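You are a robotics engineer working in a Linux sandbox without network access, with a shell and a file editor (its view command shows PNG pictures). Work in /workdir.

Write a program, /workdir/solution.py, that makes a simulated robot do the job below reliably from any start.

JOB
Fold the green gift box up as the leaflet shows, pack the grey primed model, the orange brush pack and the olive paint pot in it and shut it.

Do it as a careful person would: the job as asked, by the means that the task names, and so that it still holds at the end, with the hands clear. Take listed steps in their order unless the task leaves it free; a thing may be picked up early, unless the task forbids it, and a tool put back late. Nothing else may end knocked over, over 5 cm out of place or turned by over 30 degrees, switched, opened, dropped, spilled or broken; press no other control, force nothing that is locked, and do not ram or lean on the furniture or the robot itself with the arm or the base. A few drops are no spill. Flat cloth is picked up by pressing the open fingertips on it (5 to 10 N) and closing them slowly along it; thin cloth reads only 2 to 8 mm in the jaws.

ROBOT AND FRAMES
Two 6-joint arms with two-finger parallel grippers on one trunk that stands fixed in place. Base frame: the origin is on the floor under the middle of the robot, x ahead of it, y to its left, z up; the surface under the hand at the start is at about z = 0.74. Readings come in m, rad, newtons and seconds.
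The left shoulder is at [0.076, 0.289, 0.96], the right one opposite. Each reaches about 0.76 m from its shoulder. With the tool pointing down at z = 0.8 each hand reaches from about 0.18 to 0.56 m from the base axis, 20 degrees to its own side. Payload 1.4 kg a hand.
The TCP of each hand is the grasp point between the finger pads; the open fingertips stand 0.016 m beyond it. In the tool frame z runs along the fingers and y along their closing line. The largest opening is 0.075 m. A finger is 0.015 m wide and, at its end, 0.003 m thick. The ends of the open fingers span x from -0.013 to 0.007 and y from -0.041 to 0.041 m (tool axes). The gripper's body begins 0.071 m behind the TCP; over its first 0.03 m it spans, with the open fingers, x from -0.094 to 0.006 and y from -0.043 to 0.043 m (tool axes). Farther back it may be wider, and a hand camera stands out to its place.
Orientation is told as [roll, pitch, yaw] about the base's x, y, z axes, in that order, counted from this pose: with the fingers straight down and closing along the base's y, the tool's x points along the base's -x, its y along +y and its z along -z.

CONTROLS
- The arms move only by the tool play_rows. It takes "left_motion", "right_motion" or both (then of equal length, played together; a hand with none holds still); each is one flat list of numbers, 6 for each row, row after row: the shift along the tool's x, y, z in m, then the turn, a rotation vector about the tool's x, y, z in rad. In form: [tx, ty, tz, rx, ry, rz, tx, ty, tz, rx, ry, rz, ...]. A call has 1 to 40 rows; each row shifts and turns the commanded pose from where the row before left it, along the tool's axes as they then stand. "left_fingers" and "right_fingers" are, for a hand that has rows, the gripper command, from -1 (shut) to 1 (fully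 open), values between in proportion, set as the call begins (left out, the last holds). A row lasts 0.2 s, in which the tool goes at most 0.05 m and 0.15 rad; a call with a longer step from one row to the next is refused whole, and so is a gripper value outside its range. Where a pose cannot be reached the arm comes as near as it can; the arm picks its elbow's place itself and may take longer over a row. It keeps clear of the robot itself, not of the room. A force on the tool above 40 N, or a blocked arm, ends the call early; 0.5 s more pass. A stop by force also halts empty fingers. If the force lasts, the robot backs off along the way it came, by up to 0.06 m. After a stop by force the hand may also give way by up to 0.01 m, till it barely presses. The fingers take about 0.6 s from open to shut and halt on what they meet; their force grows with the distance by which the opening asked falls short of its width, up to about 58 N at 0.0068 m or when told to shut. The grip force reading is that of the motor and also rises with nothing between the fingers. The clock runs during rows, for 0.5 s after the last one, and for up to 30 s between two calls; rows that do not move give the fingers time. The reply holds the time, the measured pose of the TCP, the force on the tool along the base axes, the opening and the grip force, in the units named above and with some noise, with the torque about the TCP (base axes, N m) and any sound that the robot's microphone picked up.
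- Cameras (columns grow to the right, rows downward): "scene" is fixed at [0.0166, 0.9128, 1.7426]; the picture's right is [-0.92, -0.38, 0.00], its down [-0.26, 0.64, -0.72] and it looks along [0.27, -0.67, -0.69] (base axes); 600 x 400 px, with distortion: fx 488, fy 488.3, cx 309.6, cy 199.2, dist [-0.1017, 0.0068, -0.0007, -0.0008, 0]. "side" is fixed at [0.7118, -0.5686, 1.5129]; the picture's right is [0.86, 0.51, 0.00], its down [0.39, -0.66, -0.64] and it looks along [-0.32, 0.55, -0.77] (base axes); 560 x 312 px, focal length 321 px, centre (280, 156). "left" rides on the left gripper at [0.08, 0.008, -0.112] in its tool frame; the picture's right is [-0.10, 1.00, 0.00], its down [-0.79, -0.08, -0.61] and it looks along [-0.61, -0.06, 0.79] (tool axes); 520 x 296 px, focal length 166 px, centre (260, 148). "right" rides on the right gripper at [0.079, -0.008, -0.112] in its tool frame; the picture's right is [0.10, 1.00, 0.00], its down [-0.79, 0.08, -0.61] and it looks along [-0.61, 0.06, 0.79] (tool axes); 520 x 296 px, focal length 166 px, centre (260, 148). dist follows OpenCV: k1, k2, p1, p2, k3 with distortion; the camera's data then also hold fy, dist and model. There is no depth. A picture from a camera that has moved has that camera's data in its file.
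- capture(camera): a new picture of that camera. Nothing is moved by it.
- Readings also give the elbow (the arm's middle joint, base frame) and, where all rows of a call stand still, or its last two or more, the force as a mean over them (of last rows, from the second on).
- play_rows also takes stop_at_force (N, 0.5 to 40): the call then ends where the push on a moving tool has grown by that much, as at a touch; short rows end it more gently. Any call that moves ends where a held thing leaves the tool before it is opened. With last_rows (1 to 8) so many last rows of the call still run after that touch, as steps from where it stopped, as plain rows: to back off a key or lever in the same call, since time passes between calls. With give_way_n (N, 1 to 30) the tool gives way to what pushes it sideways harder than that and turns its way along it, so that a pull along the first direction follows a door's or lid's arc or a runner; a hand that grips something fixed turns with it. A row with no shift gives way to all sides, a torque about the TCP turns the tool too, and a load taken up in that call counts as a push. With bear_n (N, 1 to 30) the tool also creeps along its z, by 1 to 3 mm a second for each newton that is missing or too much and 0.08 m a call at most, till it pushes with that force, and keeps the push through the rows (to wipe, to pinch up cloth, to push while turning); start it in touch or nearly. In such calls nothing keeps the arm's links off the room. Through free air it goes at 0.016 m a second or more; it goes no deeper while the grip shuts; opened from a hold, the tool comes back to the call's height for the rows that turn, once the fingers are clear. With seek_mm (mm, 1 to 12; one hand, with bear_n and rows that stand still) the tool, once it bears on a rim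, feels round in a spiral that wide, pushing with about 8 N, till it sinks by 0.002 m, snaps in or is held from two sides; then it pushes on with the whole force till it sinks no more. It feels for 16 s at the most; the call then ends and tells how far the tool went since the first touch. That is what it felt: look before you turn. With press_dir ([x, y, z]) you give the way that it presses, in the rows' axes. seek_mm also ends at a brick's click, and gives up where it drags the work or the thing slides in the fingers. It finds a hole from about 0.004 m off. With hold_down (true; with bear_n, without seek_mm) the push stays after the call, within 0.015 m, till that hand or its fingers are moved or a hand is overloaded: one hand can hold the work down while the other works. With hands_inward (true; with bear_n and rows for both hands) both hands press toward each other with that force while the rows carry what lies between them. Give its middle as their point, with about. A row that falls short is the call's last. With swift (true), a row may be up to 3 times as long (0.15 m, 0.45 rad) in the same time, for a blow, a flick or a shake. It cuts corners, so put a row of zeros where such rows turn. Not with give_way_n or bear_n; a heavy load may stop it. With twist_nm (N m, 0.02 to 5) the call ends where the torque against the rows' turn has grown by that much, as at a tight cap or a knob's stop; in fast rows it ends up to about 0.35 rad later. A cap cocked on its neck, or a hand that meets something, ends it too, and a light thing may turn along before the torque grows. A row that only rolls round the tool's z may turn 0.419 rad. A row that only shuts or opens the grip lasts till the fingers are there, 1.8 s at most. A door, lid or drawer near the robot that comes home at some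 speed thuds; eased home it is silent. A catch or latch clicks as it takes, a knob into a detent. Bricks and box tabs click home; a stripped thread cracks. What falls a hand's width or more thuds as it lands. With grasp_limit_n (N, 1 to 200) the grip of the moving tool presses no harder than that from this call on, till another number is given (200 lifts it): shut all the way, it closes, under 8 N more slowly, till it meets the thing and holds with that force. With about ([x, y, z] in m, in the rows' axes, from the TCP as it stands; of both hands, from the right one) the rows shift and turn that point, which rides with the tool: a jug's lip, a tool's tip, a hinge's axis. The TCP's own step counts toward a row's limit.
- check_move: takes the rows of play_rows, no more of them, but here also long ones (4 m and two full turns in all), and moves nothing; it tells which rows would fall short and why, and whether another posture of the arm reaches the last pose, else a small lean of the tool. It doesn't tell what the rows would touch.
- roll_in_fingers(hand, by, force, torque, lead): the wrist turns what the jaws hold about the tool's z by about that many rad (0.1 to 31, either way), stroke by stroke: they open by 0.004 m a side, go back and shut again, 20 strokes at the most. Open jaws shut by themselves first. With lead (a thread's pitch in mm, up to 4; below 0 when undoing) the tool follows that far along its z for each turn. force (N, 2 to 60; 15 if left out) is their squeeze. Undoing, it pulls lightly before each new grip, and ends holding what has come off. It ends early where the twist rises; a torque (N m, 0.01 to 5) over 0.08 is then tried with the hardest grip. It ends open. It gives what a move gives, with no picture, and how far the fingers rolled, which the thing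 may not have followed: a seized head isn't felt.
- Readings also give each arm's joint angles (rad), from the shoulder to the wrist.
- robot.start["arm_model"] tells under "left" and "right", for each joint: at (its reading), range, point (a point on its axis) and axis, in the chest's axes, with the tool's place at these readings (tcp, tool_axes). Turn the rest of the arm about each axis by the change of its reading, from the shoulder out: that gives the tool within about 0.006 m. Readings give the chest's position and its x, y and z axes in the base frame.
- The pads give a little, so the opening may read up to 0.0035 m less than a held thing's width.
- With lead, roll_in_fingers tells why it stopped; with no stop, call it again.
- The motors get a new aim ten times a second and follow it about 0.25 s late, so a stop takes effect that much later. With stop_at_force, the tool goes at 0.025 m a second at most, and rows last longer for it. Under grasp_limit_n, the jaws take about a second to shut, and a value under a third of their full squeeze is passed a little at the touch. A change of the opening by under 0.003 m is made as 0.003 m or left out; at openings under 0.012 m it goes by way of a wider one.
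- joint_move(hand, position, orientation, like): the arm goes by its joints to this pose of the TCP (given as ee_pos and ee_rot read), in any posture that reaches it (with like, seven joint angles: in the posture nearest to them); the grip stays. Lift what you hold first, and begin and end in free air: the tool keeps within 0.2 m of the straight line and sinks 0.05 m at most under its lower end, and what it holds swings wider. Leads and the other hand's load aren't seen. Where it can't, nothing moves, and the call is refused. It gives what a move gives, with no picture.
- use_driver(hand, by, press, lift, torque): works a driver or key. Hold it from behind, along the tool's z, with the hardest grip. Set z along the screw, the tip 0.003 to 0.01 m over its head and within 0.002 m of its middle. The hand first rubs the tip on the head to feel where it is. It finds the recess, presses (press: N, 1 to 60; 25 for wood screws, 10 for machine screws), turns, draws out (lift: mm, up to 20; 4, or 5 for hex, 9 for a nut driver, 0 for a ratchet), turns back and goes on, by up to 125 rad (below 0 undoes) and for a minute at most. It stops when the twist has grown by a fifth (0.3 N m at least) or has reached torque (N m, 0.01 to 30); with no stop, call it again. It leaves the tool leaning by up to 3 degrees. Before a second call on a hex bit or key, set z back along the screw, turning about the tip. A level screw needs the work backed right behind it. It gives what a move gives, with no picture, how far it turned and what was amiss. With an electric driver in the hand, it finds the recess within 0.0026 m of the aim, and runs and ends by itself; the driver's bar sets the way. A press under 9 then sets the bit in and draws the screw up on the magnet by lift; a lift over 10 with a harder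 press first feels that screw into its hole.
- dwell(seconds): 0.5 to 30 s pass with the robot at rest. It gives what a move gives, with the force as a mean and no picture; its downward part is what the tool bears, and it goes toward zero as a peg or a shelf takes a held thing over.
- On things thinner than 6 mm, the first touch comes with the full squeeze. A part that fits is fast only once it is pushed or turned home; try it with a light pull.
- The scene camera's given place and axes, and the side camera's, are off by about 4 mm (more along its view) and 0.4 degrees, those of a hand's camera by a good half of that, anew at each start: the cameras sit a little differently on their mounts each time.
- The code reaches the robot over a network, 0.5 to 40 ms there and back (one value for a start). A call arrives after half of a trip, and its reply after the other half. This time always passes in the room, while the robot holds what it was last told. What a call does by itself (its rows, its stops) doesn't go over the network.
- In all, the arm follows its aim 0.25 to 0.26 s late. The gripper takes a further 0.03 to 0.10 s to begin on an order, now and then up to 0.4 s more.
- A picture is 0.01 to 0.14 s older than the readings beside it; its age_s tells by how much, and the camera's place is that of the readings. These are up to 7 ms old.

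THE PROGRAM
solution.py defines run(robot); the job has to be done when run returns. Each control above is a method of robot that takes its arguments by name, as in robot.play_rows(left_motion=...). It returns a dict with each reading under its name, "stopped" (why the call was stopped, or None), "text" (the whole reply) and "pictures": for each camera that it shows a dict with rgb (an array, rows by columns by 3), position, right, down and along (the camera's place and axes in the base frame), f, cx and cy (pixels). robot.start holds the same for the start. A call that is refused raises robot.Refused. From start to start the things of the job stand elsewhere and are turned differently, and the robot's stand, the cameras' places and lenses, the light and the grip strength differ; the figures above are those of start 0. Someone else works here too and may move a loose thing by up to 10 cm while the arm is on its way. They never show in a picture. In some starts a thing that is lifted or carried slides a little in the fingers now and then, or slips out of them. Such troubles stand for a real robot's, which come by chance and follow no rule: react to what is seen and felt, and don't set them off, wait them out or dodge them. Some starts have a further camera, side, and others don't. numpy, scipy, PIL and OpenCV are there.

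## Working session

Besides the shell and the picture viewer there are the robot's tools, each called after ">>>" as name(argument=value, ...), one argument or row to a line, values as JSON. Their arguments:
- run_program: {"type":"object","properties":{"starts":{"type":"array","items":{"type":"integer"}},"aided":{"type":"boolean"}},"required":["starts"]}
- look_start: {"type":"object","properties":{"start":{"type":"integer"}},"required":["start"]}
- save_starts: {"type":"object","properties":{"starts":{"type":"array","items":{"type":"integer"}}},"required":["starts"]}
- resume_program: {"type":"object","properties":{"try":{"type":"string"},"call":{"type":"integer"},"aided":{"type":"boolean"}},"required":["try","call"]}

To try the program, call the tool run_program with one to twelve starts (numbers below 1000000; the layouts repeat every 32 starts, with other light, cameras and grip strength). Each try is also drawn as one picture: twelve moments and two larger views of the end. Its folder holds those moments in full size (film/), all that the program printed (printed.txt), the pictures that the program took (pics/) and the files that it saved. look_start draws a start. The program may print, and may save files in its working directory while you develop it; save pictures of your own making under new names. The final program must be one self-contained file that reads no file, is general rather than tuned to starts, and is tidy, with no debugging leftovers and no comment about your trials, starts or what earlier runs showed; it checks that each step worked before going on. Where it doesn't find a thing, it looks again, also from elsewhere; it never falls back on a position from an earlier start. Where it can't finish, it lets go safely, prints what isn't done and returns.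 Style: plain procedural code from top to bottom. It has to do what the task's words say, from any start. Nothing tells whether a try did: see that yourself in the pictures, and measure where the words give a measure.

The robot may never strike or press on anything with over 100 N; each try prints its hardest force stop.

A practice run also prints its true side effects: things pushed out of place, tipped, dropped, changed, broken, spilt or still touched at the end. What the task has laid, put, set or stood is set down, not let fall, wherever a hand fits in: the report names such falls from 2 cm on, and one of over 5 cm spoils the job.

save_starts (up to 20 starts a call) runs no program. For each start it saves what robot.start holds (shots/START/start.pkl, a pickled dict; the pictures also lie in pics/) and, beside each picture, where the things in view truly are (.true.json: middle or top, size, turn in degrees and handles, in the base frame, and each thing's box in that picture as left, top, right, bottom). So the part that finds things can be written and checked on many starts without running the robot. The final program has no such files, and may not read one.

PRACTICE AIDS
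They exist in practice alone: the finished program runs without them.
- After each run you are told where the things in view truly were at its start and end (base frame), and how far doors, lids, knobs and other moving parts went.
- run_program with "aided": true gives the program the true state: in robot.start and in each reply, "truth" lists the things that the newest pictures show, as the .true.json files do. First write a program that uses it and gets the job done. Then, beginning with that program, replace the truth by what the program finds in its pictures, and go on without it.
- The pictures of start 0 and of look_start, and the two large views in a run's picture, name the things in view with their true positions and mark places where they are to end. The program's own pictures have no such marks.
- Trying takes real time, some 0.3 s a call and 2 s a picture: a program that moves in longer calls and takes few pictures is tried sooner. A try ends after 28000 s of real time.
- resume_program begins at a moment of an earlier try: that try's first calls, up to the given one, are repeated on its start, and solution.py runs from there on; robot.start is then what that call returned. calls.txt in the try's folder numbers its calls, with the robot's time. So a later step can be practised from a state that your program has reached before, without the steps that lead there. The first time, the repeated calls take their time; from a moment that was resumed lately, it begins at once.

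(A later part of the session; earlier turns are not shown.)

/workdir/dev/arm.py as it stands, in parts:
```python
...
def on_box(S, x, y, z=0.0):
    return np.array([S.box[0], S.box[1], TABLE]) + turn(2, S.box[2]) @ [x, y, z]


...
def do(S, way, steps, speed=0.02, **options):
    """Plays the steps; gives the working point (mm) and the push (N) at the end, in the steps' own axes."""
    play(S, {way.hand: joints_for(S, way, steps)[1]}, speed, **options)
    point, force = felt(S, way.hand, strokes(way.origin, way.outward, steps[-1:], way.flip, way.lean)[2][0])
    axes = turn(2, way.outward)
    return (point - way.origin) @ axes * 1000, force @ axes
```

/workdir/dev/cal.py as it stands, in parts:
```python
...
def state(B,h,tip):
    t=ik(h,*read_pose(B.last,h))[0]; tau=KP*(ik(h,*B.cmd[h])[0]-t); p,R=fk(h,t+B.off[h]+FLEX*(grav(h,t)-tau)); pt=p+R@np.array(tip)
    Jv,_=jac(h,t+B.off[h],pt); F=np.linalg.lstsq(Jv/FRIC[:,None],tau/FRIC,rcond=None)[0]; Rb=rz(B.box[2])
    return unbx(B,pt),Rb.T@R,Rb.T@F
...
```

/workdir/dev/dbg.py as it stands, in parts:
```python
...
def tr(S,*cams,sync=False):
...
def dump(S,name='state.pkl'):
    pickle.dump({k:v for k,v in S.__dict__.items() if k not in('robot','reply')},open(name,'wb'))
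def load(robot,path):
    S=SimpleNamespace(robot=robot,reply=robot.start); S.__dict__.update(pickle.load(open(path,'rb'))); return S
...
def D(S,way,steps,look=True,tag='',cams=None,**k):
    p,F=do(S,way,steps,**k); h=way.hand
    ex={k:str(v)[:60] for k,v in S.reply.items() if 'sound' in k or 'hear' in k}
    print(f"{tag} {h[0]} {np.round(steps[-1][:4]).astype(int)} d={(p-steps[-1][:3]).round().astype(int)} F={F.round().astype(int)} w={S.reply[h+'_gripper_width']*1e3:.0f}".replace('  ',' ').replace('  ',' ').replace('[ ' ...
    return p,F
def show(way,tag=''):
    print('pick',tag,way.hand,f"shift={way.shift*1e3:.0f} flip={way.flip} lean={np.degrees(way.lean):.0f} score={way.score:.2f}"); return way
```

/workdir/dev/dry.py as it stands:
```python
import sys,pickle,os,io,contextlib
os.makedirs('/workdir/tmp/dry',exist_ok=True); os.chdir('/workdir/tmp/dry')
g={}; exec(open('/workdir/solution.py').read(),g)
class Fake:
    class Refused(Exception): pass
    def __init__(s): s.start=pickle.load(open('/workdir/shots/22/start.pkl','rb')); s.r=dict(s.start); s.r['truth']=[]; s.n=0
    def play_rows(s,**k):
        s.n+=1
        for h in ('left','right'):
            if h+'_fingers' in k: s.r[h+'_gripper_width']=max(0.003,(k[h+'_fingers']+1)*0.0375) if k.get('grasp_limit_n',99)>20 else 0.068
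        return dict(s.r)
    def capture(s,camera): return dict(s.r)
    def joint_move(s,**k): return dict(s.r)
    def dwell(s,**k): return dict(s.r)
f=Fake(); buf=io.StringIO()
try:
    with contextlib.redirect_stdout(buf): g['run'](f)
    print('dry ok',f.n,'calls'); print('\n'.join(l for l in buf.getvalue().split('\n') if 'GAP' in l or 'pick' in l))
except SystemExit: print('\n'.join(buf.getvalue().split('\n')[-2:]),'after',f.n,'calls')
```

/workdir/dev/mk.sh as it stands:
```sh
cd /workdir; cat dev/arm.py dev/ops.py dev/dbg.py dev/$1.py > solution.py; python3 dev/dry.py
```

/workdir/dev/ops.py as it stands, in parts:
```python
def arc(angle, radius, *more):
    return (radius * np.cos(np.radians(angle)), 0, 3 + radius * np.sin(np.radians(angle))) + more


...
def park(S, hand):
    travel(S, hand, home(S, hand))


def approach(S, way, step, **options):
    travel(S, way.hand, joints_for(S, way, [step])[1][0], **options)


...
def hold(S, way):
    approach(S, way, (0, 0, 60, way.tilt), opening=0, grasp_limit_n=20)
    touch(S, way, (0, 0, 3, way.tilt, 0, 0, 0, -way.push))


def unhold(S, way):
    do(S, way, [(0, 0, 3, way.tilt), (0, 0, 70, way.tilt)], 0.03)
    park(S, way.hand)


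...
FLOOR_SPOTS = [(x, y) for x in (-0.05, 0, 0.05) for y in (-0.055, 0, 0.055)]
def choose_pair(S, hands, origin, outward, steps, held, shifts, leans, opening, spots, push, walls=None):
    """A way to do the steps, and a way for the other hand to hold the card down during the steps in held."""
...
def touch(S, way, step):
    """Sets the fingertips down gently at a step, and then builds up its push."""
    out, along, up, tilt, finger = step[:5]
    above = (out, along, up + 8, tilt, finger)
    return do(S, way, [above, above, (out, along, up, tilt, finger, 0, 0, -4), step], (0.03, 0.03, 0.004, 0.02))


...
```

```bash
cd /workdir; tail -1 runs/039_start22/calls.txt; cat > dev/e17.py <<'EOF'
def run(robot):
    S=load(robot,'/workdir/runs/039_start22/state.pkl'); print(tr(S,'left',sync=True))
    HB=('left','right'); sh=(-50,-25,0,25,50); u=S.box[2]+np.pi; h='left'
    ST=[(57,0,40,-8,25),(57,0,2,-8,25,0,0,-4),(49,0,2,-8,25,-8,0,-3),(49,0,3,-8,25,-8,0,1),(45,0,12,-8,25,-7,0,2),(36,0,24,-8,25,-5,0,1.5),(27,0,30,-8,25,-4,0,0.5),arc(85,30,-5)]
    OV=[arc(110,30,20,0,0,0,-6),arc(133,30,43,0,0,0,-6)]
    w,H=choose_pair(S,HB,on_box(S,-0.092,0),u,ST+OV,ST,sh,(-25,-12,0,12,25),0.05,FLOOR_SPOTS,16); show(w); show(H)
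    if w.hand!=h: park(S,h)
    approach(S,w,ST[0],opening=0.05); hold(S,H)
    touch(S,w,ST[1])
    for q in ST[2:-1]: D(S,w,[q],speed=0.012)
    D(S,w,ST[-1:],opening=0,grasp_limit_n=200,still=2); assert S.reply[w.hand+'_gripper_width']>0.001; unhold(S,H)
    D(S,w,[arc(a,30,a-90,0,0,0,-6) for a in (95,108,120,133)],still=10)
    do(S,w,[arc(a,30,a-90,0,0,0,-2) for a in (120,108,95,82)])
    do(S,w,[arc(82,30,-8)],opening=0.04,still=2); D(S,w,[(5,0,80,-5)])
    tr(S,w.hand,sync=True); park(S,w.hand); dump(S)
    for sx,sy in ((-1,-1),):
        s=-sx*sy; u=S.box[2]+(sx<0)*np.pi; f=-27.5; z=24
        E=[(32,-32*s,70,0,f),(32,-32*s,z,0,f),(-5,-32*s,z,0,f,-1.5,0,0),(-25,-22*s,z,0,f,-1.5,1.5*s,0),(-33,-5*s,z,0,f,0,2*s,0),(-33,20*s,z,0,f,0,2*s,0),(-17,20*s,z,0,-11)]
        w,H=choose_pair(S,HB,on_box(S,0.092*sx,0.0732*sy),u,E,E,(0,),(-20,-10,0,10,20),0.055,FLOOR_SPOTS,10); show(w,'ear'); show(H)
        hold(S,H); approach(S,w,E[0],opening=0.055); cams=(w.hand,H.hand)
        for q in E[1:-1]: D(S,w,[q],speed=0.012,cams=cams)
        D(S,w,E[-1:],opening=0.022,grasp_limit_n=200,still=10,cams=cams)
        D(S,w,[(-33,20*s,z,0,f),(-33,-25*s,z,0,f),(-33,-25*s,80,0,f)],opening=0.055,cams=cams)
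        park(S,w.hand); unhold(S,H); tr(S,'side',sync=True); dump(S,'s2.pkl')
EOF
sh dev/mk.sh e17
```

```text
179 217.3 s capture
dry ok 30 calls
pick  left shift=0 flip=-1 lean=25 score=1.00
pick  right shift=0 flip=1 lean=0 score=0.97
pick ear right shift=0 flip=1 lean=0 score=0.21
pick  left shift=0 flip=1 lean=0 score=1.00
```

```bash
cd /workdir; ls dev runs | head -120; wc -l dev/*.py; cat dev/arm.py
```

```text
dev:
arm.py
base.py
cal.py
dbg.py
dry.py
e1.py
e10.py
e11.py
e12.py
e13.py
e14.py
e15.py
e16.py
e17.py
e2.py
e3.py
e4.py
e5.py
e6.py
e7.py
e8.py
e9.py
kin.py
mk.sh
mont.py
ops.py
vis.py

runs:
003_start0
004_start13
004_start22
005_start22
006_start22
007_start22
008_start22
009_start22
010_start22
011_start22
012_start22
013_start22
014_start22
015_start22
016_start22
017_start22
018_start22
019_start22
020_start22
021_start22
022_start22
023_start22
024_start22
025_start22
026_start22
027_start22
028_start22
029_start22
030_start22
031_start22
032_start22
033_start22
034_start22
035_start22
036_start22
037_start22
038_start22
039_start22
  261 dev/arm.py
   60 dev/base.py
  185 dev/cal.py
   28 dev/dbg.py
   19 dev/dry.py
   17 dev/e1.py
   21 dev/e10.py
   30 dev/e11.py
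   26 dev/e12.py
   14 dev/e13.py
   10 dev/e14.py
   31 dev/e15.py
   17 dev/e16.py
   24 dev/e17.py
   23 dev/e2.py
    2 dev/e3.py
   17 dev/e4.py
   24 dev/e5.py
   23 dev/e6.py
   12 dev/e7.py
   13 dev/e8.py
   26 dev/e9.py
    2 dev/kin.py
   15 dev/mont.py
  107 dev/ops.py
   51 dev/vis.py
 1058 total
import time, pickle, os
from types import SimpleNamespace
import cv2
import numpy as np
from scipy.optimize import least_squares
from scipy.spatial.transform import Rotation
np.set_printoptions(precision=3, suppress=True, linewidth=200)

TABLE = 0.74
UP = np.array([0.0, 0.0, 1.0])
SIDE = {'left': 1.0, 'right': -1.0}
OTHER = {'left': 'right', 'right': 'left'}
LOW = np.array([-2.5, -1.536, -1.536, -1.536, -1.536, -2.059])
HIGH = np.array([2.5, 2.059, 1.483, 1.536, 1.536, 2.059])
STIFFNESS = np.array([80.0, 80, 80, 10, 10, 10])
FRICTION = np.array([0.6, 0.8, 0.8, 0.08, 0.08, 0.08])
FLEX = np.array([0, 0.0008, 0.0012, 0.010, 0.008, 0])
LINK_WEIGHTS = np.array([1.47, 0.98, 0.47, 0.4, 0.5]) * 9.81
WRIST_TO_TCP = np.array([0.1663, 0, -0.044])
WRIST_TO_TOOL = np.array([[0, 0, 1.0], [0, 1, 0], [-1, 0, 0]])
HAND_BALLS = np.array([(2, 0, 12, 8, 1), (4, 6, -14, 9, 1), (6, 20, -58, 9, 1), (-35, 12, -25, 12, 1), (-78, 22, -56, 11, 1),
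                       (-19, 40, -88, 10, 2), (-80, 31, -85, 14, 2), (-44, 0, -115, 28, 0), (-43, 0, -156, 33, 0),
                       (8, 0, -133, 10, 0), (42, 0, -124, 10, 0), (90, 0, -123, 15, 0)])


class GiveUp(Exception):
    pass


def turn(axis, angle):
    angle = np.asarray(angle, float)
    M = np.zeros(angle.shape + (3, 3))
    i, j = (axis + 1) % 3, (axis + 2) % 3
    M[..., axis, axis] = 1
    M[..., i, i] = M[..., j, j] = np.cos(angle)
    M[..., j, i] = np.sin(angle)
    M[..., i, j] = -np.sin(angle)
    return M


def apply(M, v):
    return (M @ np.asarray(v, float)[..., None])[..., 0]


def inverse(M):
    return np.swapaxes(M, -1, -2)


def length(v):
    return np.linalg.norm(v, axis=-1)


def wrap(angle):
    return (angle + np.pi) % (2 * np.pi) - np.pi


def shoulder(hand):
    return np.array([0.06, 0.3 * SIDE[hand], 0.96])


def chain(hand, q):
    """TCP position and axes, and each joint's place and frame, for any array of joint angles."""
    R1 = turn(2, q[..., 0])
    R2 = R1 @ turn(1, q[..., 1])
    R3 = R2 @ turn(1, q[..., 2])
    R4 = R3 @ turn(1, q[..., 3])
    R5 = R4 @ turn(2, q[..., 4])
    R6 = R5 @ turn(0, q[..., 5])
    p2 = shoulder(hand) + R1 @ [0.02, 0, 0]
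    p3 = p2 + R2 @ [0, 0, 0.264]
    p4 = p3 + R3 @ [0.245, 0, 0.06]
    p5 = p4 + R4 @ [0.074, 0, 0]
    places = np.stack([shoulder(hand) + 0 * p2, p2, p3, p4, p5, p5], -2)
    axes = np.stack([R1[..., 2], R1[..., 1], R1[..., 1], R1[..., 1], R4[..., 2], R6[..., 0]], -2)
    return p5 + R6 @ WRIST_TO_TCP, R6 @ WRIST_TO_TOOL, places, axes, (R3, R4, R5)


def forward(hand, q):
    return chain(hand, q)[:2]


def backward(hand, p, R):
    """Joint angles for a pose of the TCP."""
    R6 = R @ WRIST_TO_TOOL.T
    w = p - R6 @ WRIST_TO_TCP - shoulder(hand)
    q1 = np.arctan2(w[..., 1], w[..., 0])
    M = turn(2, -q1) @ R6
    q5 = np.arcsin(np.clip(M[..., 1, 0], -1, 1))
    pitch = np.arctan2(-M[..., 2, 0], M[..., 0, 0])
    N = inverse(turn(1, pitch) @ turn(2, q5)) @ M
    x = np.hypot(w[..., 0], w[..., 1]) - 0.02 - 0.074 * np.cos(pitch)
    z = w[..., 2] + 0.074 * np.sin(pitch)
    upper, fore = 0.264, np.hypot(0.245, 0.06)
    bend = np.arccos(np.clip((x * x + z * z - upper ** 2 - fore ** 2) / (2 * upper * fore), -1, 1))
    q2 = np.arctan2(x, z) - np.arctan2(fore * np.sin(bend), upper + fore * np.cos(bend))
    q3 = bend - np.arctan2(0.245, 0.06)
    return np.stack([q1, q2, q3, pitch - q2 - q3, q5, np.arctan2(N[..., 2, 1], N[..., 1, 1])], -1)


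def joint_room(q):
    """Distance (rad) to the nearest joint limit or to the stretched elbow."""
    return np.minimum(np.minimum(q - LOW, HIGH - q).min(-1), 0.5 * (q[..., 2] + 1.1))


def sag(hand, q):
    """Angles by which the joints give under the arm's own weight, unseen by the motors."""
    _, R, P, A, _ = chain(hand, q)
    centres = np.concatenate([(P[..., 1:4, :] + P[..., 2:5, :]) / 2,
                              P[..., 4:5, :] + R[..., None, :, 2] * np.array([[0.02], [0.085]])], -2)
    carried = np.triu(np.ones((6, 5)), -1) * LINK_WEIGHTS
    lever = carried @ centres - carried.sum(1)[:, None] * P
    return FLEX * (lever[..., 0] * A[..., 1] - lever[..., 1] * A[..., 0])


def jacobian(hand, q, point):
    _, _, P, A, _ = chain(hand, q)
    return np.cross(A, point[..., None, :] - P)


def balls(hand, q, opening=0.075):
    """The hand and the forearm as spheres: rows of x, y, z, radius."""
    p, R, P, _, (R3, R4, R5) = chain(hand, q)
    parts = [(p, R, np.array([x, s * (y + 500 * opening * (kind == 1)), z]) / 1000, r / 1000)
             for x, y, z, r, kind in HAND_BALLS for s in ((1, -1) if kind else (1,))]
    parts += [(P[..., 4, :], R5, (0, 0, -0.005), 0.03), (P[..., 4, :], R5, (0, 0, 0.068), 0.036), (P[..., 3, :], R4, (0.015, 0, 0.005), 0.05)]
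    parts += [(P[..., 2, :], R3, (x, 0, z), r) for x, z, r in ((0.22, 0.06, 0.044), (0.16, 0.057, 0.038), (0.1, 0.05, 0.04), (0.04, 0.05, 0.06))]
    return np.stack([np.concatenate([o + M @ v, np.full(o.shape[:-1] + (1,), r)], -1) for o, M, v, r in parts], -2)


def gap(a, b):
    """Least distance from each set of spheres in a to all spheres in b."""
    b = b.reshape(-1, 4)
    square = (a[..., :3] ** 2).sum(-1)[..., None] + (b[:, :3] ** 2).sum(-1) - 2 * a[..., :3] @ b[:, :3].T
    return (np.sqrt(np.maximum(square, 0)) - a[..., 3:] - b[:, 3]).min((-1, -2))


def body_gap(hand, a):
    d = np.maximum([-0.3, -0.433, 0.797] - a[..., :3], a[..., :3] - [0.163, 0.433, 0.87])
    plate = length(np.maximum(d, 0)) + np.minimum(d.max(-1), 0) - a[..., 3]
    return np.minimum(plate.min(-1), gap(a[..., :-3, :], np.array([0.07, 0.3 * SIDE[hand], 0.93, 0.07])))


def read_pose(reply, hand):
    roll, pitch, yaw = reply[hand + '_ee_rot']
    return np.array(reply[hand + '_ee_pos']), turn(2, yaw) @ turn(1, pitch) @ turn(0, roll) @ np.diag([-1.0, 1, -1])


def read_joints(S, hand):
    return backward(hand, *read_pose(S.reply, hand))


def aim(S, hand, point, R, tip, force):
    """Joint angles that put the tool's point tip at point, and the command that makes it push with force there."""
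    q = backward(hand, point - apply(R, tip), R)
    torque = apply(jacobian(hand, q, point), force)
    rest = q - S.offset[hand] - sag(hand, q) + FLEX * torque
    return rest, rest + torque / STIFFNESS


def true_pose(S, hand):
    q = read_joints(S, hand)
    return forward(hand, q + S.offset[hand] + sag(hand, q) - FLEX * STIFFNESS * (S.command[hand] - q))


def felt(S, hand, tip):
    """Where the tool's point tip is, and the force it pushes with, from how far the joints lag."""
    p, R = true_pose(S, hand)
    q = read_joints(S, hand)
    J = jacobian(hand, q + S.offset[hand], p + R @ tip)
    return p + R @ tip, np.linalg.lstsq(J / FRICTION[:, None], STIFFNESS * (S.command[hand] - q) / FRICTION, rcond=None)[0]


def play(S, goals, speed=0.04, still=0, opening=None, **options):
    """Leads the commands of one or both arms through lists of joint angles; False if the robot stopped short."""
    rows = {hand: [] for hand in goals}
    for k, pace in enumerate(np.broadcast_to(speed, max(len(g) for g in goals.values()))):
        ways = {hand: np.linspace(S.command[hand], g[min(k, len(g) - 1)], 9) for hand, g in goals.items()}
        count = 1
        for hand, way in ways.items():
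            p, R = forward(hand, way)
            count = max(count, 8 * length(np.diff(p, axis=0)).max() / pace,
                        8 * Rotation.from_matrix(inverse(R[:-1]) @ R[1:]).magnitude().max() / 0.14)
        for hand, way in ways.items():
            p, R = forward(hand, np.linspace(way[0], way[-1], int(np.ceil(count)) + 1))
            rows[hand] += np.c_[apply(inverse(R[:-1]), np.diff(p, axis=0)), Rotation.from_matrix(inverse(R[:-1]) @ R[1:]).as_rotvec()].tolist()
            S.command[hand] = way[-1]
    for hand in goals:
        rows[hand] += [[0.0] * 6] * still
        if opening is not None:
            options[hand + '_fingers'] = float(np.clip(opening / 0.0375 - 1, -1, 1))
    for k in range(0, len(rows[hand]), 40):
        S.reply = S.robot.play_rows(**{h + '_motion': sum(r[k:k + 40], []) for h, r in rows.items()}, **options)
        if S.reply['stopped'] or any('out of reach' in key for key in S.reply):
            print('STOP', S.reply['stopped'], {k: v for k, v in S.reply.items() if 'reach' in k})
            raise GiveUp('the arm stopped short')
    return True


def strokes(origin, outward, steps, flip, lean):
    """Turns steps beside a line on the table into tool poses.

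    A step is (out, along, up) in mm from the origin, the tool's tilt toward outward in degrees, the place of the
    working point between the fingertips in mm outward, and the push (out, along, up) in N. All else may be arrays."""
    steps = np.array([tuple(s) + (0,) * (8 - len(s)) for s in steps], float)
    axes = turn(2, outward)[..., None, :, :]
    flip, lean = np.asarray(flip, float)[..., None], np.asarray(lean, float)[..., None]
    R = axes @ turn(1, -np.radians(steps[:, 3])) @ turn(0, lean) @ turn(2, -flip * np.pi / 2) @ np.diag([-1.0, 1, -1])
    tip = np.array([-0.002, 0, 0.016]) + (flip * steps[:, 4] / 1000)[..., None] * [0, 1, 0]
    return np.asarray(origin)[..., None, :] + apply(axes, steps[:, :3] / 1000), R, tip, apply(axes, steps[:, 5:])


def rate(S, hand, poses, opening=0.075, avoid=None):
    """How well the arm can do each row of poses: 1 is with ease, below 0 is not at all."""
    rest, command = aim(S, hand, *poses)
    both = np.concatenate([rest, command], -2)
    lag = length(forward(hand, rest)[0] - forward(hand, command)[0]).max(-1)
    score = np.minimum(joint_room(both).min(-1) / 0.15, (0.115 - lag) / 0.025)
    good = score > -0.5
    spheres = balls(hand, both[good], opening)
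    room = body_gap(hand, spheres).min(-1)
    if avoid is not None:
        room = np.minimum(room, [gap(s, avoid).min() for s in spheres])
    score[good] = np.minimum(score[good], (room - 0.005) / 0.025)
    return np.minimum(score, 1)


def grid(*lists):
    return [g.ravel() for g in np.meshgrid(*lists, indexing='ij')]


def on_box(S, x, y, z=0.0):
    return np.array([S.box[0], S.box[1], TABLE]) + turn(2, S.box[2]) @ [x, y, z]


def choose(S, hands, origin, outward, steps, shifts=(0,), leans=(0,), opening=0.075, avoid=None):
    """The hand, the shift along the line, the camera's side and the lean that do these steps best."""
    shift, flip, lean = grid(np.array(shifts) / 1000, (1, -1), np.radians(leans))
    origins = origin + shift[:, None] * turn(2, outward)[:, 1]
    ways = []
    for hand in hands:
        score = rate(S, hand, strokes(origins, outward, steps, flip, lean), opening, avoid)
        merit = score - 0.8 * np.abs(lean) - 2 * np.abs(shift)
        k = merit.argmax()
        ways.append(SimpleNamespace(hand=hand, origin=origins[k], outward=outward, flip=flip[k], lean=lean[k], shift=shift[k], score=score[k], merit=merit[k]))
    return max(ways, key=lambda way: way.merit)


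def joints_for(S, way, steps):
    return aim(S, way.hand, *strokes(way.origin, way.outward, steps, way.flip, way.lean))


def swept(S, way, steps, opening=0.075):
    return balls(way.hand, np.concatenate(joints_for(S, way, steps)), opening)


def do(S, way, steps, speed=0.02, **options):
    """Plays the steps; gives the working point (mm) and the push (N) at the end, in the steps' own axes."""
    play(S, {way.hand: joints_for(S, way, steps)[1]}, speed, **options)
    point, force = felt(S, way.hand, strokes(way.origin, way.outward, steps[-1:], way.flip, way.lean)[2][0])
    axes = turn(2, way.outward)
    return (point - way.origin) @ axes * 1000, force @ axes
```

```bash
cd /workdir; cat dev/ops.py dev/dbg.py dev/e17.py; cat dev/mk.sh; cat dev/dry.py
```

```text
def arc(angle, radius, *more):
    return (radius * np.cos(np.radians(angle)), 0, 3 + radius * np.sin(np.radians(angle))) + more


def home(S, hand):
    return backward(hand, np.array([0.25, 0.42 * SIDE[hand], 0.95]), np.diag([-1.0, 1, -1]))


def lifted(hand, q, height):
    p, R = forward(hand, q)
    for rise in np.arange(max(TABLE + height - p[2], 0), 0, -0.02):
        up = backward(hand, p + rise * UP, R)
        if joint_room(up) > 0.03:
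            return up
    return q


def travel(S, hand, goal, height=0.12, **options):
    play(S, {hand: [lifted(hand, S.command[hand], height), lifted(hand, goal, height), goal]}, 0.045, **options)


def park(S, hand):
    travel(S, hand, home(S, hand))


def approach(S, way, step, **options):
    travel(S, way.hand, joints_for(S, way, [step])[1][0], **options)


def plan_hold(S, hand, spots, avoid, push):
    k, outward, lean = grid(np.arange(len(spots)), np.arange(8) * np.pi / 4, np.radians([-20, 0, 20, 35]))
    origins = np.array([on_box(S, *spot) for spot in spots])[k]
    ways = []
    for tilt in (0, 20, 35):
        steps = [(0, 0, 80, tilt), (0, 0, 3, tilt, 0, 0, 0, -push)]
        score = rate(S, hand, strokes(origins, outward, steps, 1 + 0 * lean, lean), 0, avoid)
        merit = score - 0.3 * np.hypot(lean, np.radians(tilt))
        i = merit.argmax()
        ways.append(SimpleNamespace(hand=hand, origin=origins[i], outward=outward[i], flip=1, lean=lean[i], shift=0, tilt=tilt, push=push, score=score[i], merit=merit[i]))
    return max(ways, key=lambda way: way.merit)


def hold(S, way):
    approach(S, way, (0, 0, 60, way.tilt), opening=0, grasp_limit_n=20)
    touch(S, way, (0, 0, 3, way.tilt, 0, 0, 0, -way.push))


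def unhold(S, way):
    do(S, way, [(0, 0, 3, way.tilt), (0, 0, 70, way.tilt)], 0.03)
    park(S, way.hand)


def pinch_steps(edge):
    x = edge - 69
    return [(x, 0, 50, -3, -38), (x, 0, 4.5, -3, -38, 0, 0, -16), (x + 5, 0, 4.5, 19, -31, 0, 0, -16)]


def pinch(S, way, edge):
    x = edge - 69
    approach(S, way, (x, 0, 40, -3, -38), opening=0.075)
    touch(S, way, (x, 0, 4.5, -3, -38, 0, 0, -16))
    do(S, way, [(x + 4, 0, 4.5, -3, -32, 0, 0, -16)], opening=0.061, grasp_limit_n=200, still=1)
    do(S, way, [(x + 5, 0, 4.5, -3, -32, 0, 0, -16)], opening=0, grasp_limit_n=8, still=2)
    D(S, way, [(x + 5, 0, 4.5, a, -31, 0, 0, -16) for a in (2, 8, 14, 19)], still=5, tag='tilt')
    raised = S.reply[way.hand + '_gripper_width'] > 0.05
    D(S, way, [(x, 0, 4.5, 19, -38, 0, 0, -10), (x, 0, 4.5, 19, -38), (x, 0, 40, 0, -38)], opening=0.075)
    return raised


FLOOR_SPOTS = [(x, y) for x in (-0.05, 0, 0.05) for y in (-0.055, 0, 0.055)]


def choose_pair(S, hands, origin, outward, steps, held, shifts, leans, opening, spots, push, walls=None):
    """A way to do the steps, and a way for the other hand to hold the card down during the steps in held."""
    shift, flip, lean = grid(np.array(shifts) / 1000, (1, -1), np.radians(leans))
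    origins = origin + shift[:, None] * turn(2, outward)[:, 1]
    ways = []
    for hand in hands:
        score = rate(S, hand, strokes(origins, outward, steps, flip, lean), opening)
        merit = score - 0.8 * np.abs(lean) - 2 * np.abs(shift)
        ways += [SimpleNamespace(hand=hand, origin=origins[k], outward=outward, flip=flip[k], lean=lean[k], shift=shift[k], score=score[k], merit=merit[k]) for k in range(len(score))]
    best = None
    for way in sorted(ways, key=lambda way: -way.merit)[:12]:
        if best and way.merit + 0.95 < best[0].merit + best[1].merit:
            break
        holder = plan_hold(S, OTHER[way.hand], spots, swept(S, way, held, opening), push)
        if not best or way.merit + holder.merit > best[0].merit + best[1].merit:
            best = way, holder
    return best


def drag_steps(d):
    f = 4.4 * np.array(d) / np.hypot(*d)
    return [(0, 0, 50, 0), (0, 0, 3, 0, 0, 0, 0, -12), (0, 0, 3, 0, 0, *f, -12), (*d, 3, 0, 0, *f, -12), (*d, 3, 0), (*d, 60, 0)]


def touch(S, way, step):
    """Sets the fingertips down gently at a step, and then builds up its push."""
    out, along, up, tilt, finger = step[:5]
    above = (out, along, up + 8, tilt, finger)
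    return do(S, way, [above, above, (out, along, up, tilt, finger, 0, 0, -4), step], (0.03, 0.03, 0.004, 0.02))


def resync(S, hand):
    p, R = forward(hand, S.command[hand])
    yaw, pitch, roll = Rotation.from_matrix(R @ np.diag([-1.0, 1, -1])).as_euler('ZYX')
    S.reply = S.robot.joint_move(hand=hand, position=p.tolist(), orientation=[roll, pitch, yaw], like=S.reply[hand + '_joint angles'])
def truth(r):
    return {t['name'].replace('green gift box','').strip() or 'box':t for t in r.get('truth',[])}
SHORT={'left side':'LS','right side':'RS','left front ear':'LF','right front ear':'RF','left back ear':'LB','right back ear':'RB','front wall':'FW','wall top':'WT','inner wall':'IW','back wall':'BW','lid':'LID','left lid wing':'LW','right lid wing':'RW','lid flap':'FL'}
def tr(S,*cams,sync=False):
    d={}
    for c in cams: d.update(truth(S.robot.capture(camera=c)))
    s=''; old=S.__dict__.setdefault('seen',{})
    for k,v in SHORT.items():
        if k in d and abs(d[k]['now']-old.get(k,0))>1.5: s+=f" {v}={d[k]['now']:.0f}"; old[k]=d[k]['now']
    if 'box' in d:
        b=np.r_[d['box']['centre'][:2],np.radians(d['box']['yaw'])]+S.gauge; c=np.r_[(b-S.box)[:2]*1e3,np.degrees(b-S.box)[2],(d['box']['centre'][2]-0.7415)*1e3]
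        if np.abs(c-getattr(S,'shown',0)).max()>2: s+=f" box={c.round().astype(int)}"; S.shown=c
        if sync: S.box=b; S.shown=0
    return s
def dump(S,name='state.pkl'):
    pickle.dump({k:v for k,v in S.__dict__.items() if k not in('robot','reply')},open(name,'wb'))
def load(robot,path):
    S=SimpleNamespace(robot=robot,reply=robot.start); S.__dict__.update(pickle.load(open(path,'rb'))); return S
def load_old(robot,path):
    B=pickle.load(open(path,'rb')); B0=pickle.load(open('/workdir/runs/005_start22/state.pkl','rb'))
    return SimpleNamespace(robot=robot,reply=robot.start,offset=B['off'],mount=B['mount'],box=B['box'],command={h:backward(h,*B['cmd'][h]) for h in SIDE},gauge=B0['box']-[0.38,0.076,np.radians(2)])
def D(S,way,steps,look=True,tag='',cams=None,**k):
    p,F=do(S,way,steps,**k); h=way.hand
    ex={k:str(v)[:60] for k,v in S.reply.items() if 'sound' in k or 'hear' in k}
    print(f"{tag} {h[0]} {np.round(steps[-1][:4]).astype(int)} d={(p-steps[-1][:3]).round().astype(int)} F={F.round().astype(int)} w={S.reply[h+'_gripper_width']*1e3:.0f}".replace('  ',' ').replace('  ',' ').replace('[ ','['),ex or '',tr(S,*(cams or (h,))) if look else '')
    return p,F
def show(way,tag=''):
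    print('pick',tag,way.hand,f"shift={way.shift*1e3:.0f} flip={way.flip} lean={np.degrees(way.lean):.0f} score={way.score:.2f}"); return way
def run(robot):
    S=load(robot,'/workdir/runs/039_start22/state.pkl'); print(tr(S,'left',sync=True))
    HB=('left','right'); sh=(-50,-25,0,25,50); u=S.box[2]+np.pi; h='left'
    ST=[(57,0,40,-8,25),(57,0,2,-8,25,0,0,-4),(49,0,2,-8,25,-8,0,-3),(49,0,3,-8,25,-8,0,1),(45,0,12,-8,25,-7,0,2),(36,0,24,-8,25,-5,0,1.5),(27,0,30,-8,25,-4,0,0.5),arc(85,30,-5)]
    OV=[arc(110,30,20,0,0,0,-6),arc(133,30,43,0,0,0,-6)]
    w,H=choose_pair(S,HB,on_box(S,-0.092,0),u,ST+OV,ST,sh,(-25,-12,0,12,25),0.05,FLOOR_SPOTS,16); show(w); show(H)
    if w.hand!=h: park(S,h)
    approach(S,w,ST[0],opening=0.05); hold(S,H)
    touch(S,w,ST[1])
    for q in ST[2:-1]: D(S,w,[q],speed=0.012)
    D(S,w,ST[-1:],opening=0,grasp_limit_n=200,still=2); assert S.reply[w.hand+'_gripper_width']>0.001; unhold(S,H)
    D(S,w,[arc(a,30,a-90,0,0,0,-6) for a in (95,108,120,133)],still=10)
    do(S,w,[arc(a,30,a-90,0,0,0,-2) for a in (120,108,95,82)])
    do(S,w,[arc(82,30,-8)],opening=0.04,still=2); D(S,w,[(5,0,80,-5)])
    tr(S,w.hand,sync=True); park(S,w.hand); dump(S)
    for sx,sy in ((-1,-1),):
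        s=-sx*sy; u=S.box[2]+(sx<0)*np.pi; f=-27.5; z=24
        E=[(32,-32*s,70,0,f),(32,-32*s,z,0,f),(-5,-32*s,z,0,f,-1.5,0,0),(-25,-22*s,z,0,f,-1.5,1.5*s,0),(-33,-5*s,z,0,f,0,2*s,0),(-33,20*s,z,0,f,0,2*s,0),(-17,20*s,z,0,-11)]
        w,H=choose_pair(S,HB,on_box(S,0.092*sx,0.0732*sy),u,E,E,(0,),(-20,-10,0,10,20),0.055,FLOOR_SPOTS,10); show(w,'ear'); show(H)
        hold(S,H); approach(S,w,E[0],opening=0.055); cams=(w.hand,H.hand)
        for q in E[1:-1]: D(S,w,[q],speed=0.012,cams=cams)
        D(S,w,E[-1:],opening=0.022,grasp_limit_n=200,still=10,cams=cams)
        D(S,w,[(-33,20*s,z,0,f),(-33,-25*s,z,0,f),(-33,-25*s,80,0,f)],opening=0.055,cams=cams)
        park(S,w.hand); unhold(S,H); tr(S,'side',sync=True); dump(S,'s2.pkl')
cd /workdir; cat dev/arm.py dev/ops.py dev/dbg.py dev/$1.py > solution.py; python3 dev/dry.py
import sys,pickle,os,io,contextlib
os.makedirs('/workdir/tmp/dry',exist_ok=True); os.chdir('/workdir/tmp/dry')
g={}; exec(open('/workdir/solution.py').read(),g)
class Fake:
    class Refused(Exception): pass
    def __init__(s): s.start=pickle.load(open('/workdir/shots/22/start.pkl','rb')); s.r=dict(s.start); s.r['truth']=[]; s.n=0
    def play_rows(s,**k):
        s.n+=1
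        for h in ('left','right'):
            if h+'_fingers' in k: s.r[h+'_gripper_width']=max(0.003,(k[h+'_fingers']+1)*0.0375) if k.get('grasp_limit_n',99)>20 else 0.068
        return dict(s.r)
    def capture(s,camera): return dict(s.r)
    def joint_move(s,**k): return dict(s.r)
    def dwell(s,**k): return dict(s.r)
f=Fake(); buf=io.StringIO()
try:
    with contextlib.redirect_stdout(buf): g['run'](f)
    print('dry ok',f.n,'calls'); print('\n'.join(l for l in buf.getvalue().split('\n') if 'GAP' in l or 'pick' in l))
except SystemExit: print('\n'.join(buf.getvalue().split('\n')[-2:]),'after',f.n,'calls')
```

>>> resume_program(
  try="039_start22",
  call=179,
  aided=true,
)

```text
start 22: the program crashed; ended at 236 s after 17 calls; force stops 0; side effects: gift is still touched; picture: runs/040_start22/film.png
truly, at the start (base frame, m): green gift box middle [0.38, 0.076, 0.741], turned 2.0 degrees; grey primed model middle [0.477, -0.145, 0.757], turned -62.0 degrees; green gift box inside top [0.38, 0.078, 0.743], turned 2.0 degrees; orange brush pack middle [0.321, -0.212, 0.75], turned 0.0 degrees; olive paint pot middle [0.309, -0.15, 0.756], turned -64.0 degrees; green gift box left side middle [0.264, 0.073, 0.741], turned to 0.0 degrees (shut 90.0, open 0.0); green gift box left back ear middle [0.261, 0.173, 0.741], turned to 0.0 degrees (shut 90.0, open 0.0); green gift box back wall middle [0.377, 0.177, 0.741], turned to -0.0 degrees (shut 90.0, open 0.0); green gift box inner wall middle [0.384, -0.081, 0.741], turned to -0.0 degrees (shut 90.0, open 0.0); green gift box wall top middle [0.383, -0.053, 0.741], turned to -0.0 degrees (shut 90.0, open 0.0); green gift box left front ear middle [0.267, -0.03, 0.741], turned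 to -0.0 degrees (shut 90.0, open 0.0); green gift box front wall middle [0.383, -0.025, 0.741], turned to -0.0 degrees (shut 90.0, open 0.0); green gift box left lid wing middle [0.268, 0.273, 0.741], turned to 0.0 degrees (shut 90.0, open 0.0); green gift box lid middle [0.374, 0.273, 0.741], turned to 0.0 degrees (shut 90.0, open 0.0); green gift box right side middle [0.496, 0.079, 0.741], turned to 0.0 degrees (shut 90.0, open 0.0); green gift box right back ear middle [0.493, 0.18, 0.741], turned to 0.0 degrees (shut 90.0, open 0.0)
truly, at the end (base frame, m): green gift box middle [0.405, 0.089, 0.741], turned -1.0 degrees; grey primed model middle [0.477, -0.145, 0.757], turned -62.0 degrees; green gift box inside top [0.405, 0.091, 0.743], turned -1.0 degrees; orange brush pack middle [0.321, -0.212, 0.75], turned 0.0 degrees; olive paint pot middle [0.309, -0.15, 0.756], turned -64.0 degrees; green gift box left side middle [0.289, 0.091, 0.745], turned to 9.3 degrees (shut 90.0, open 0.0); green gift box front wall middle [0.403, -0.012, 0.742], turned to 0.0 degrees (shut 90.0, open 0.0); green gift box right front ear middle [0.502, -0.015, 0.765], turned to -1.2 degrees (shut 90.0, open 0.0); green gift box wall top middle [0.403, -0.04, 0.742], turned to -0.0 degrees (shut 90.0, open 0.0); green gift box right side middle [0.503, 0.087, 0.765], turned to 73.6 degrees (shut 90.0, open 0.0); green gift box inner wall middle [0.402, -0.068, 0.742], turned to 0.0 degrees (shut 90.0, open 0.0); green gift box left front ear middle [0.288, -0.012, 0.745], turned to 0.0 degrees (shut 90.0, open 0.0); green gift box left back ear middle [0.291, 0.192, 0.746], turned to 0.2 degrees (shut 90.0, open 0.0); green gift box back wall middle [0.407, 0.19, 0.741],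 turned to -0.0 degrees (shut 90.0, open 0.0); green gift box right back ear middle [0.506, 0.188, 0.765], turned to -1.2 degrees (shut 90.0, open 0.0); green gift box left lid wing middle [0.303, 0.291, 0.742], turned to 0.1 degrees (shut 90.0, open 0.0)
truly, parts that move: green gift box left side turns from 90 (shut) to 0 (open) degrees: 0 at the start, 0 to 28.8 on the way, 9.3 at the end; green gift box left back ear turns from 90 (shut) to 0 (open) degrees: 0 at the start, 0 to 0.2 on the way, 0.2 at the end; green gift box back wall turns from 90 (shut) to 0 (open) degrees: -0 at the start, -0 to -0 on the way, -0 at the end; green gift box inner wall turns from 90 (shut) to 0 (open) degrees: -0 at the start, -0 to -0 on the way, 0 at the end; green gift box wall top turns from 90 (shut) to 0 (open) degrees: -0 at the start, -0 to -0 on the way, -0 at the end; green gift box left front ear turns from 90 (shut) to 0 (open) degrees: -0 at the start, -0 to -0 on the way, 0 at the end; green gift box front wall turns from 90 (shut) to 0 (open) degrees: -0 at the start, -0 to -0 on the way, 0 at the end; green gift box left lid wing turns from 90 (shut) to 0 (open) degrees: 0 at the start, 0 to 0.1 on the way, 0.1 at the end

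pick  left shift=0 flip=-1 lean=25 score=1.00
pick  right shift=0 flip=1 lean=0 score=0.97
 l [49 0 2 -8] d=[-4 -4 1] F=[-7 2 -5] w=50   box=[ 3  0  0 -1]
 l [49 0 3 -8] d=[-4 -5 0] F=[-7 1 0] w=50  
 l [45 0 12 -8] d=[-1 -5 -1] F=[-6 1 2] w=50   LS=15
 l [36 0 24 -8] d=[4 -7 -5] F=[-4 0 5] w=50   LS=25 box=[ 5  1 -1  0]
 l [27 0 30 -8] d=[9 -11 -7] F=[-4 1 3] w=50   LS=29 box=[ 7  2 -2  0]
 l [3 0 33 -5] d=[1 1 2] F=[-1 1 -2] w=0   LS=9 box=[12  4 -4 -1]
Traceback (most recent call last):
  File "solution.py", line 407, in run
    D(S,w,ST[-1:],opening=0,grasp_limit_n=200,still=2); assert S.reply[w.hand+'_gripper_width']>0.001; unhold(S,H)
                                                               ^^^^^^^^^^^^^^^^^^^^^^^^^^^^^^^^^^^^^^
AssertionError
```

```bash
cd /workdir; ls runs/040_start22 runs/040_start22/pics runs/040_start22/film; cat runs/040_start22/calls.txt | tail -20 | cut -c1-200
```

```text
runs/040_start22:
calls.txt
film
film.png
pics
printed.txt
solution.py

runs/040_start22/film:
00_171s.png
01_181s.png
02_181s.png
03_195s.png
04_195s.png
05_210s.png
06_210s.png
07_224s.png
08_224s.png
09_236s.png
10_236s.png
11_236s.png

runs/040_start22/pics:
216_left.json
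216_left.png
217_left.json
217_left.png
224_left.json
224_left.png
226_left.json
226_left.png
228_left.json
228_left.png
230_left.json
230_left.png
232_left.json
232_left.png
235_left.json
235_left.png
177 217.3 s play_rows
178 217.3 s capture
179 217.3 s capture
180 217.3 s capture
181 219.7 s play_rows
182 223.6 s play_rows
183 227.1 s play_rows
184 229.7 s play_rows
185 231.6 s play_rows
186 231.6 s capture
187 232.5 s play_rows
188 232.5 s capture
189 233.2 s play_rows
190 233.2 s capture
191 233.9 s play_rows
192 233.9 s capture
193 234.7 s play_rows
194 234.7 s capture
195 236.0 s play_rows
196 236.0 s capture
```

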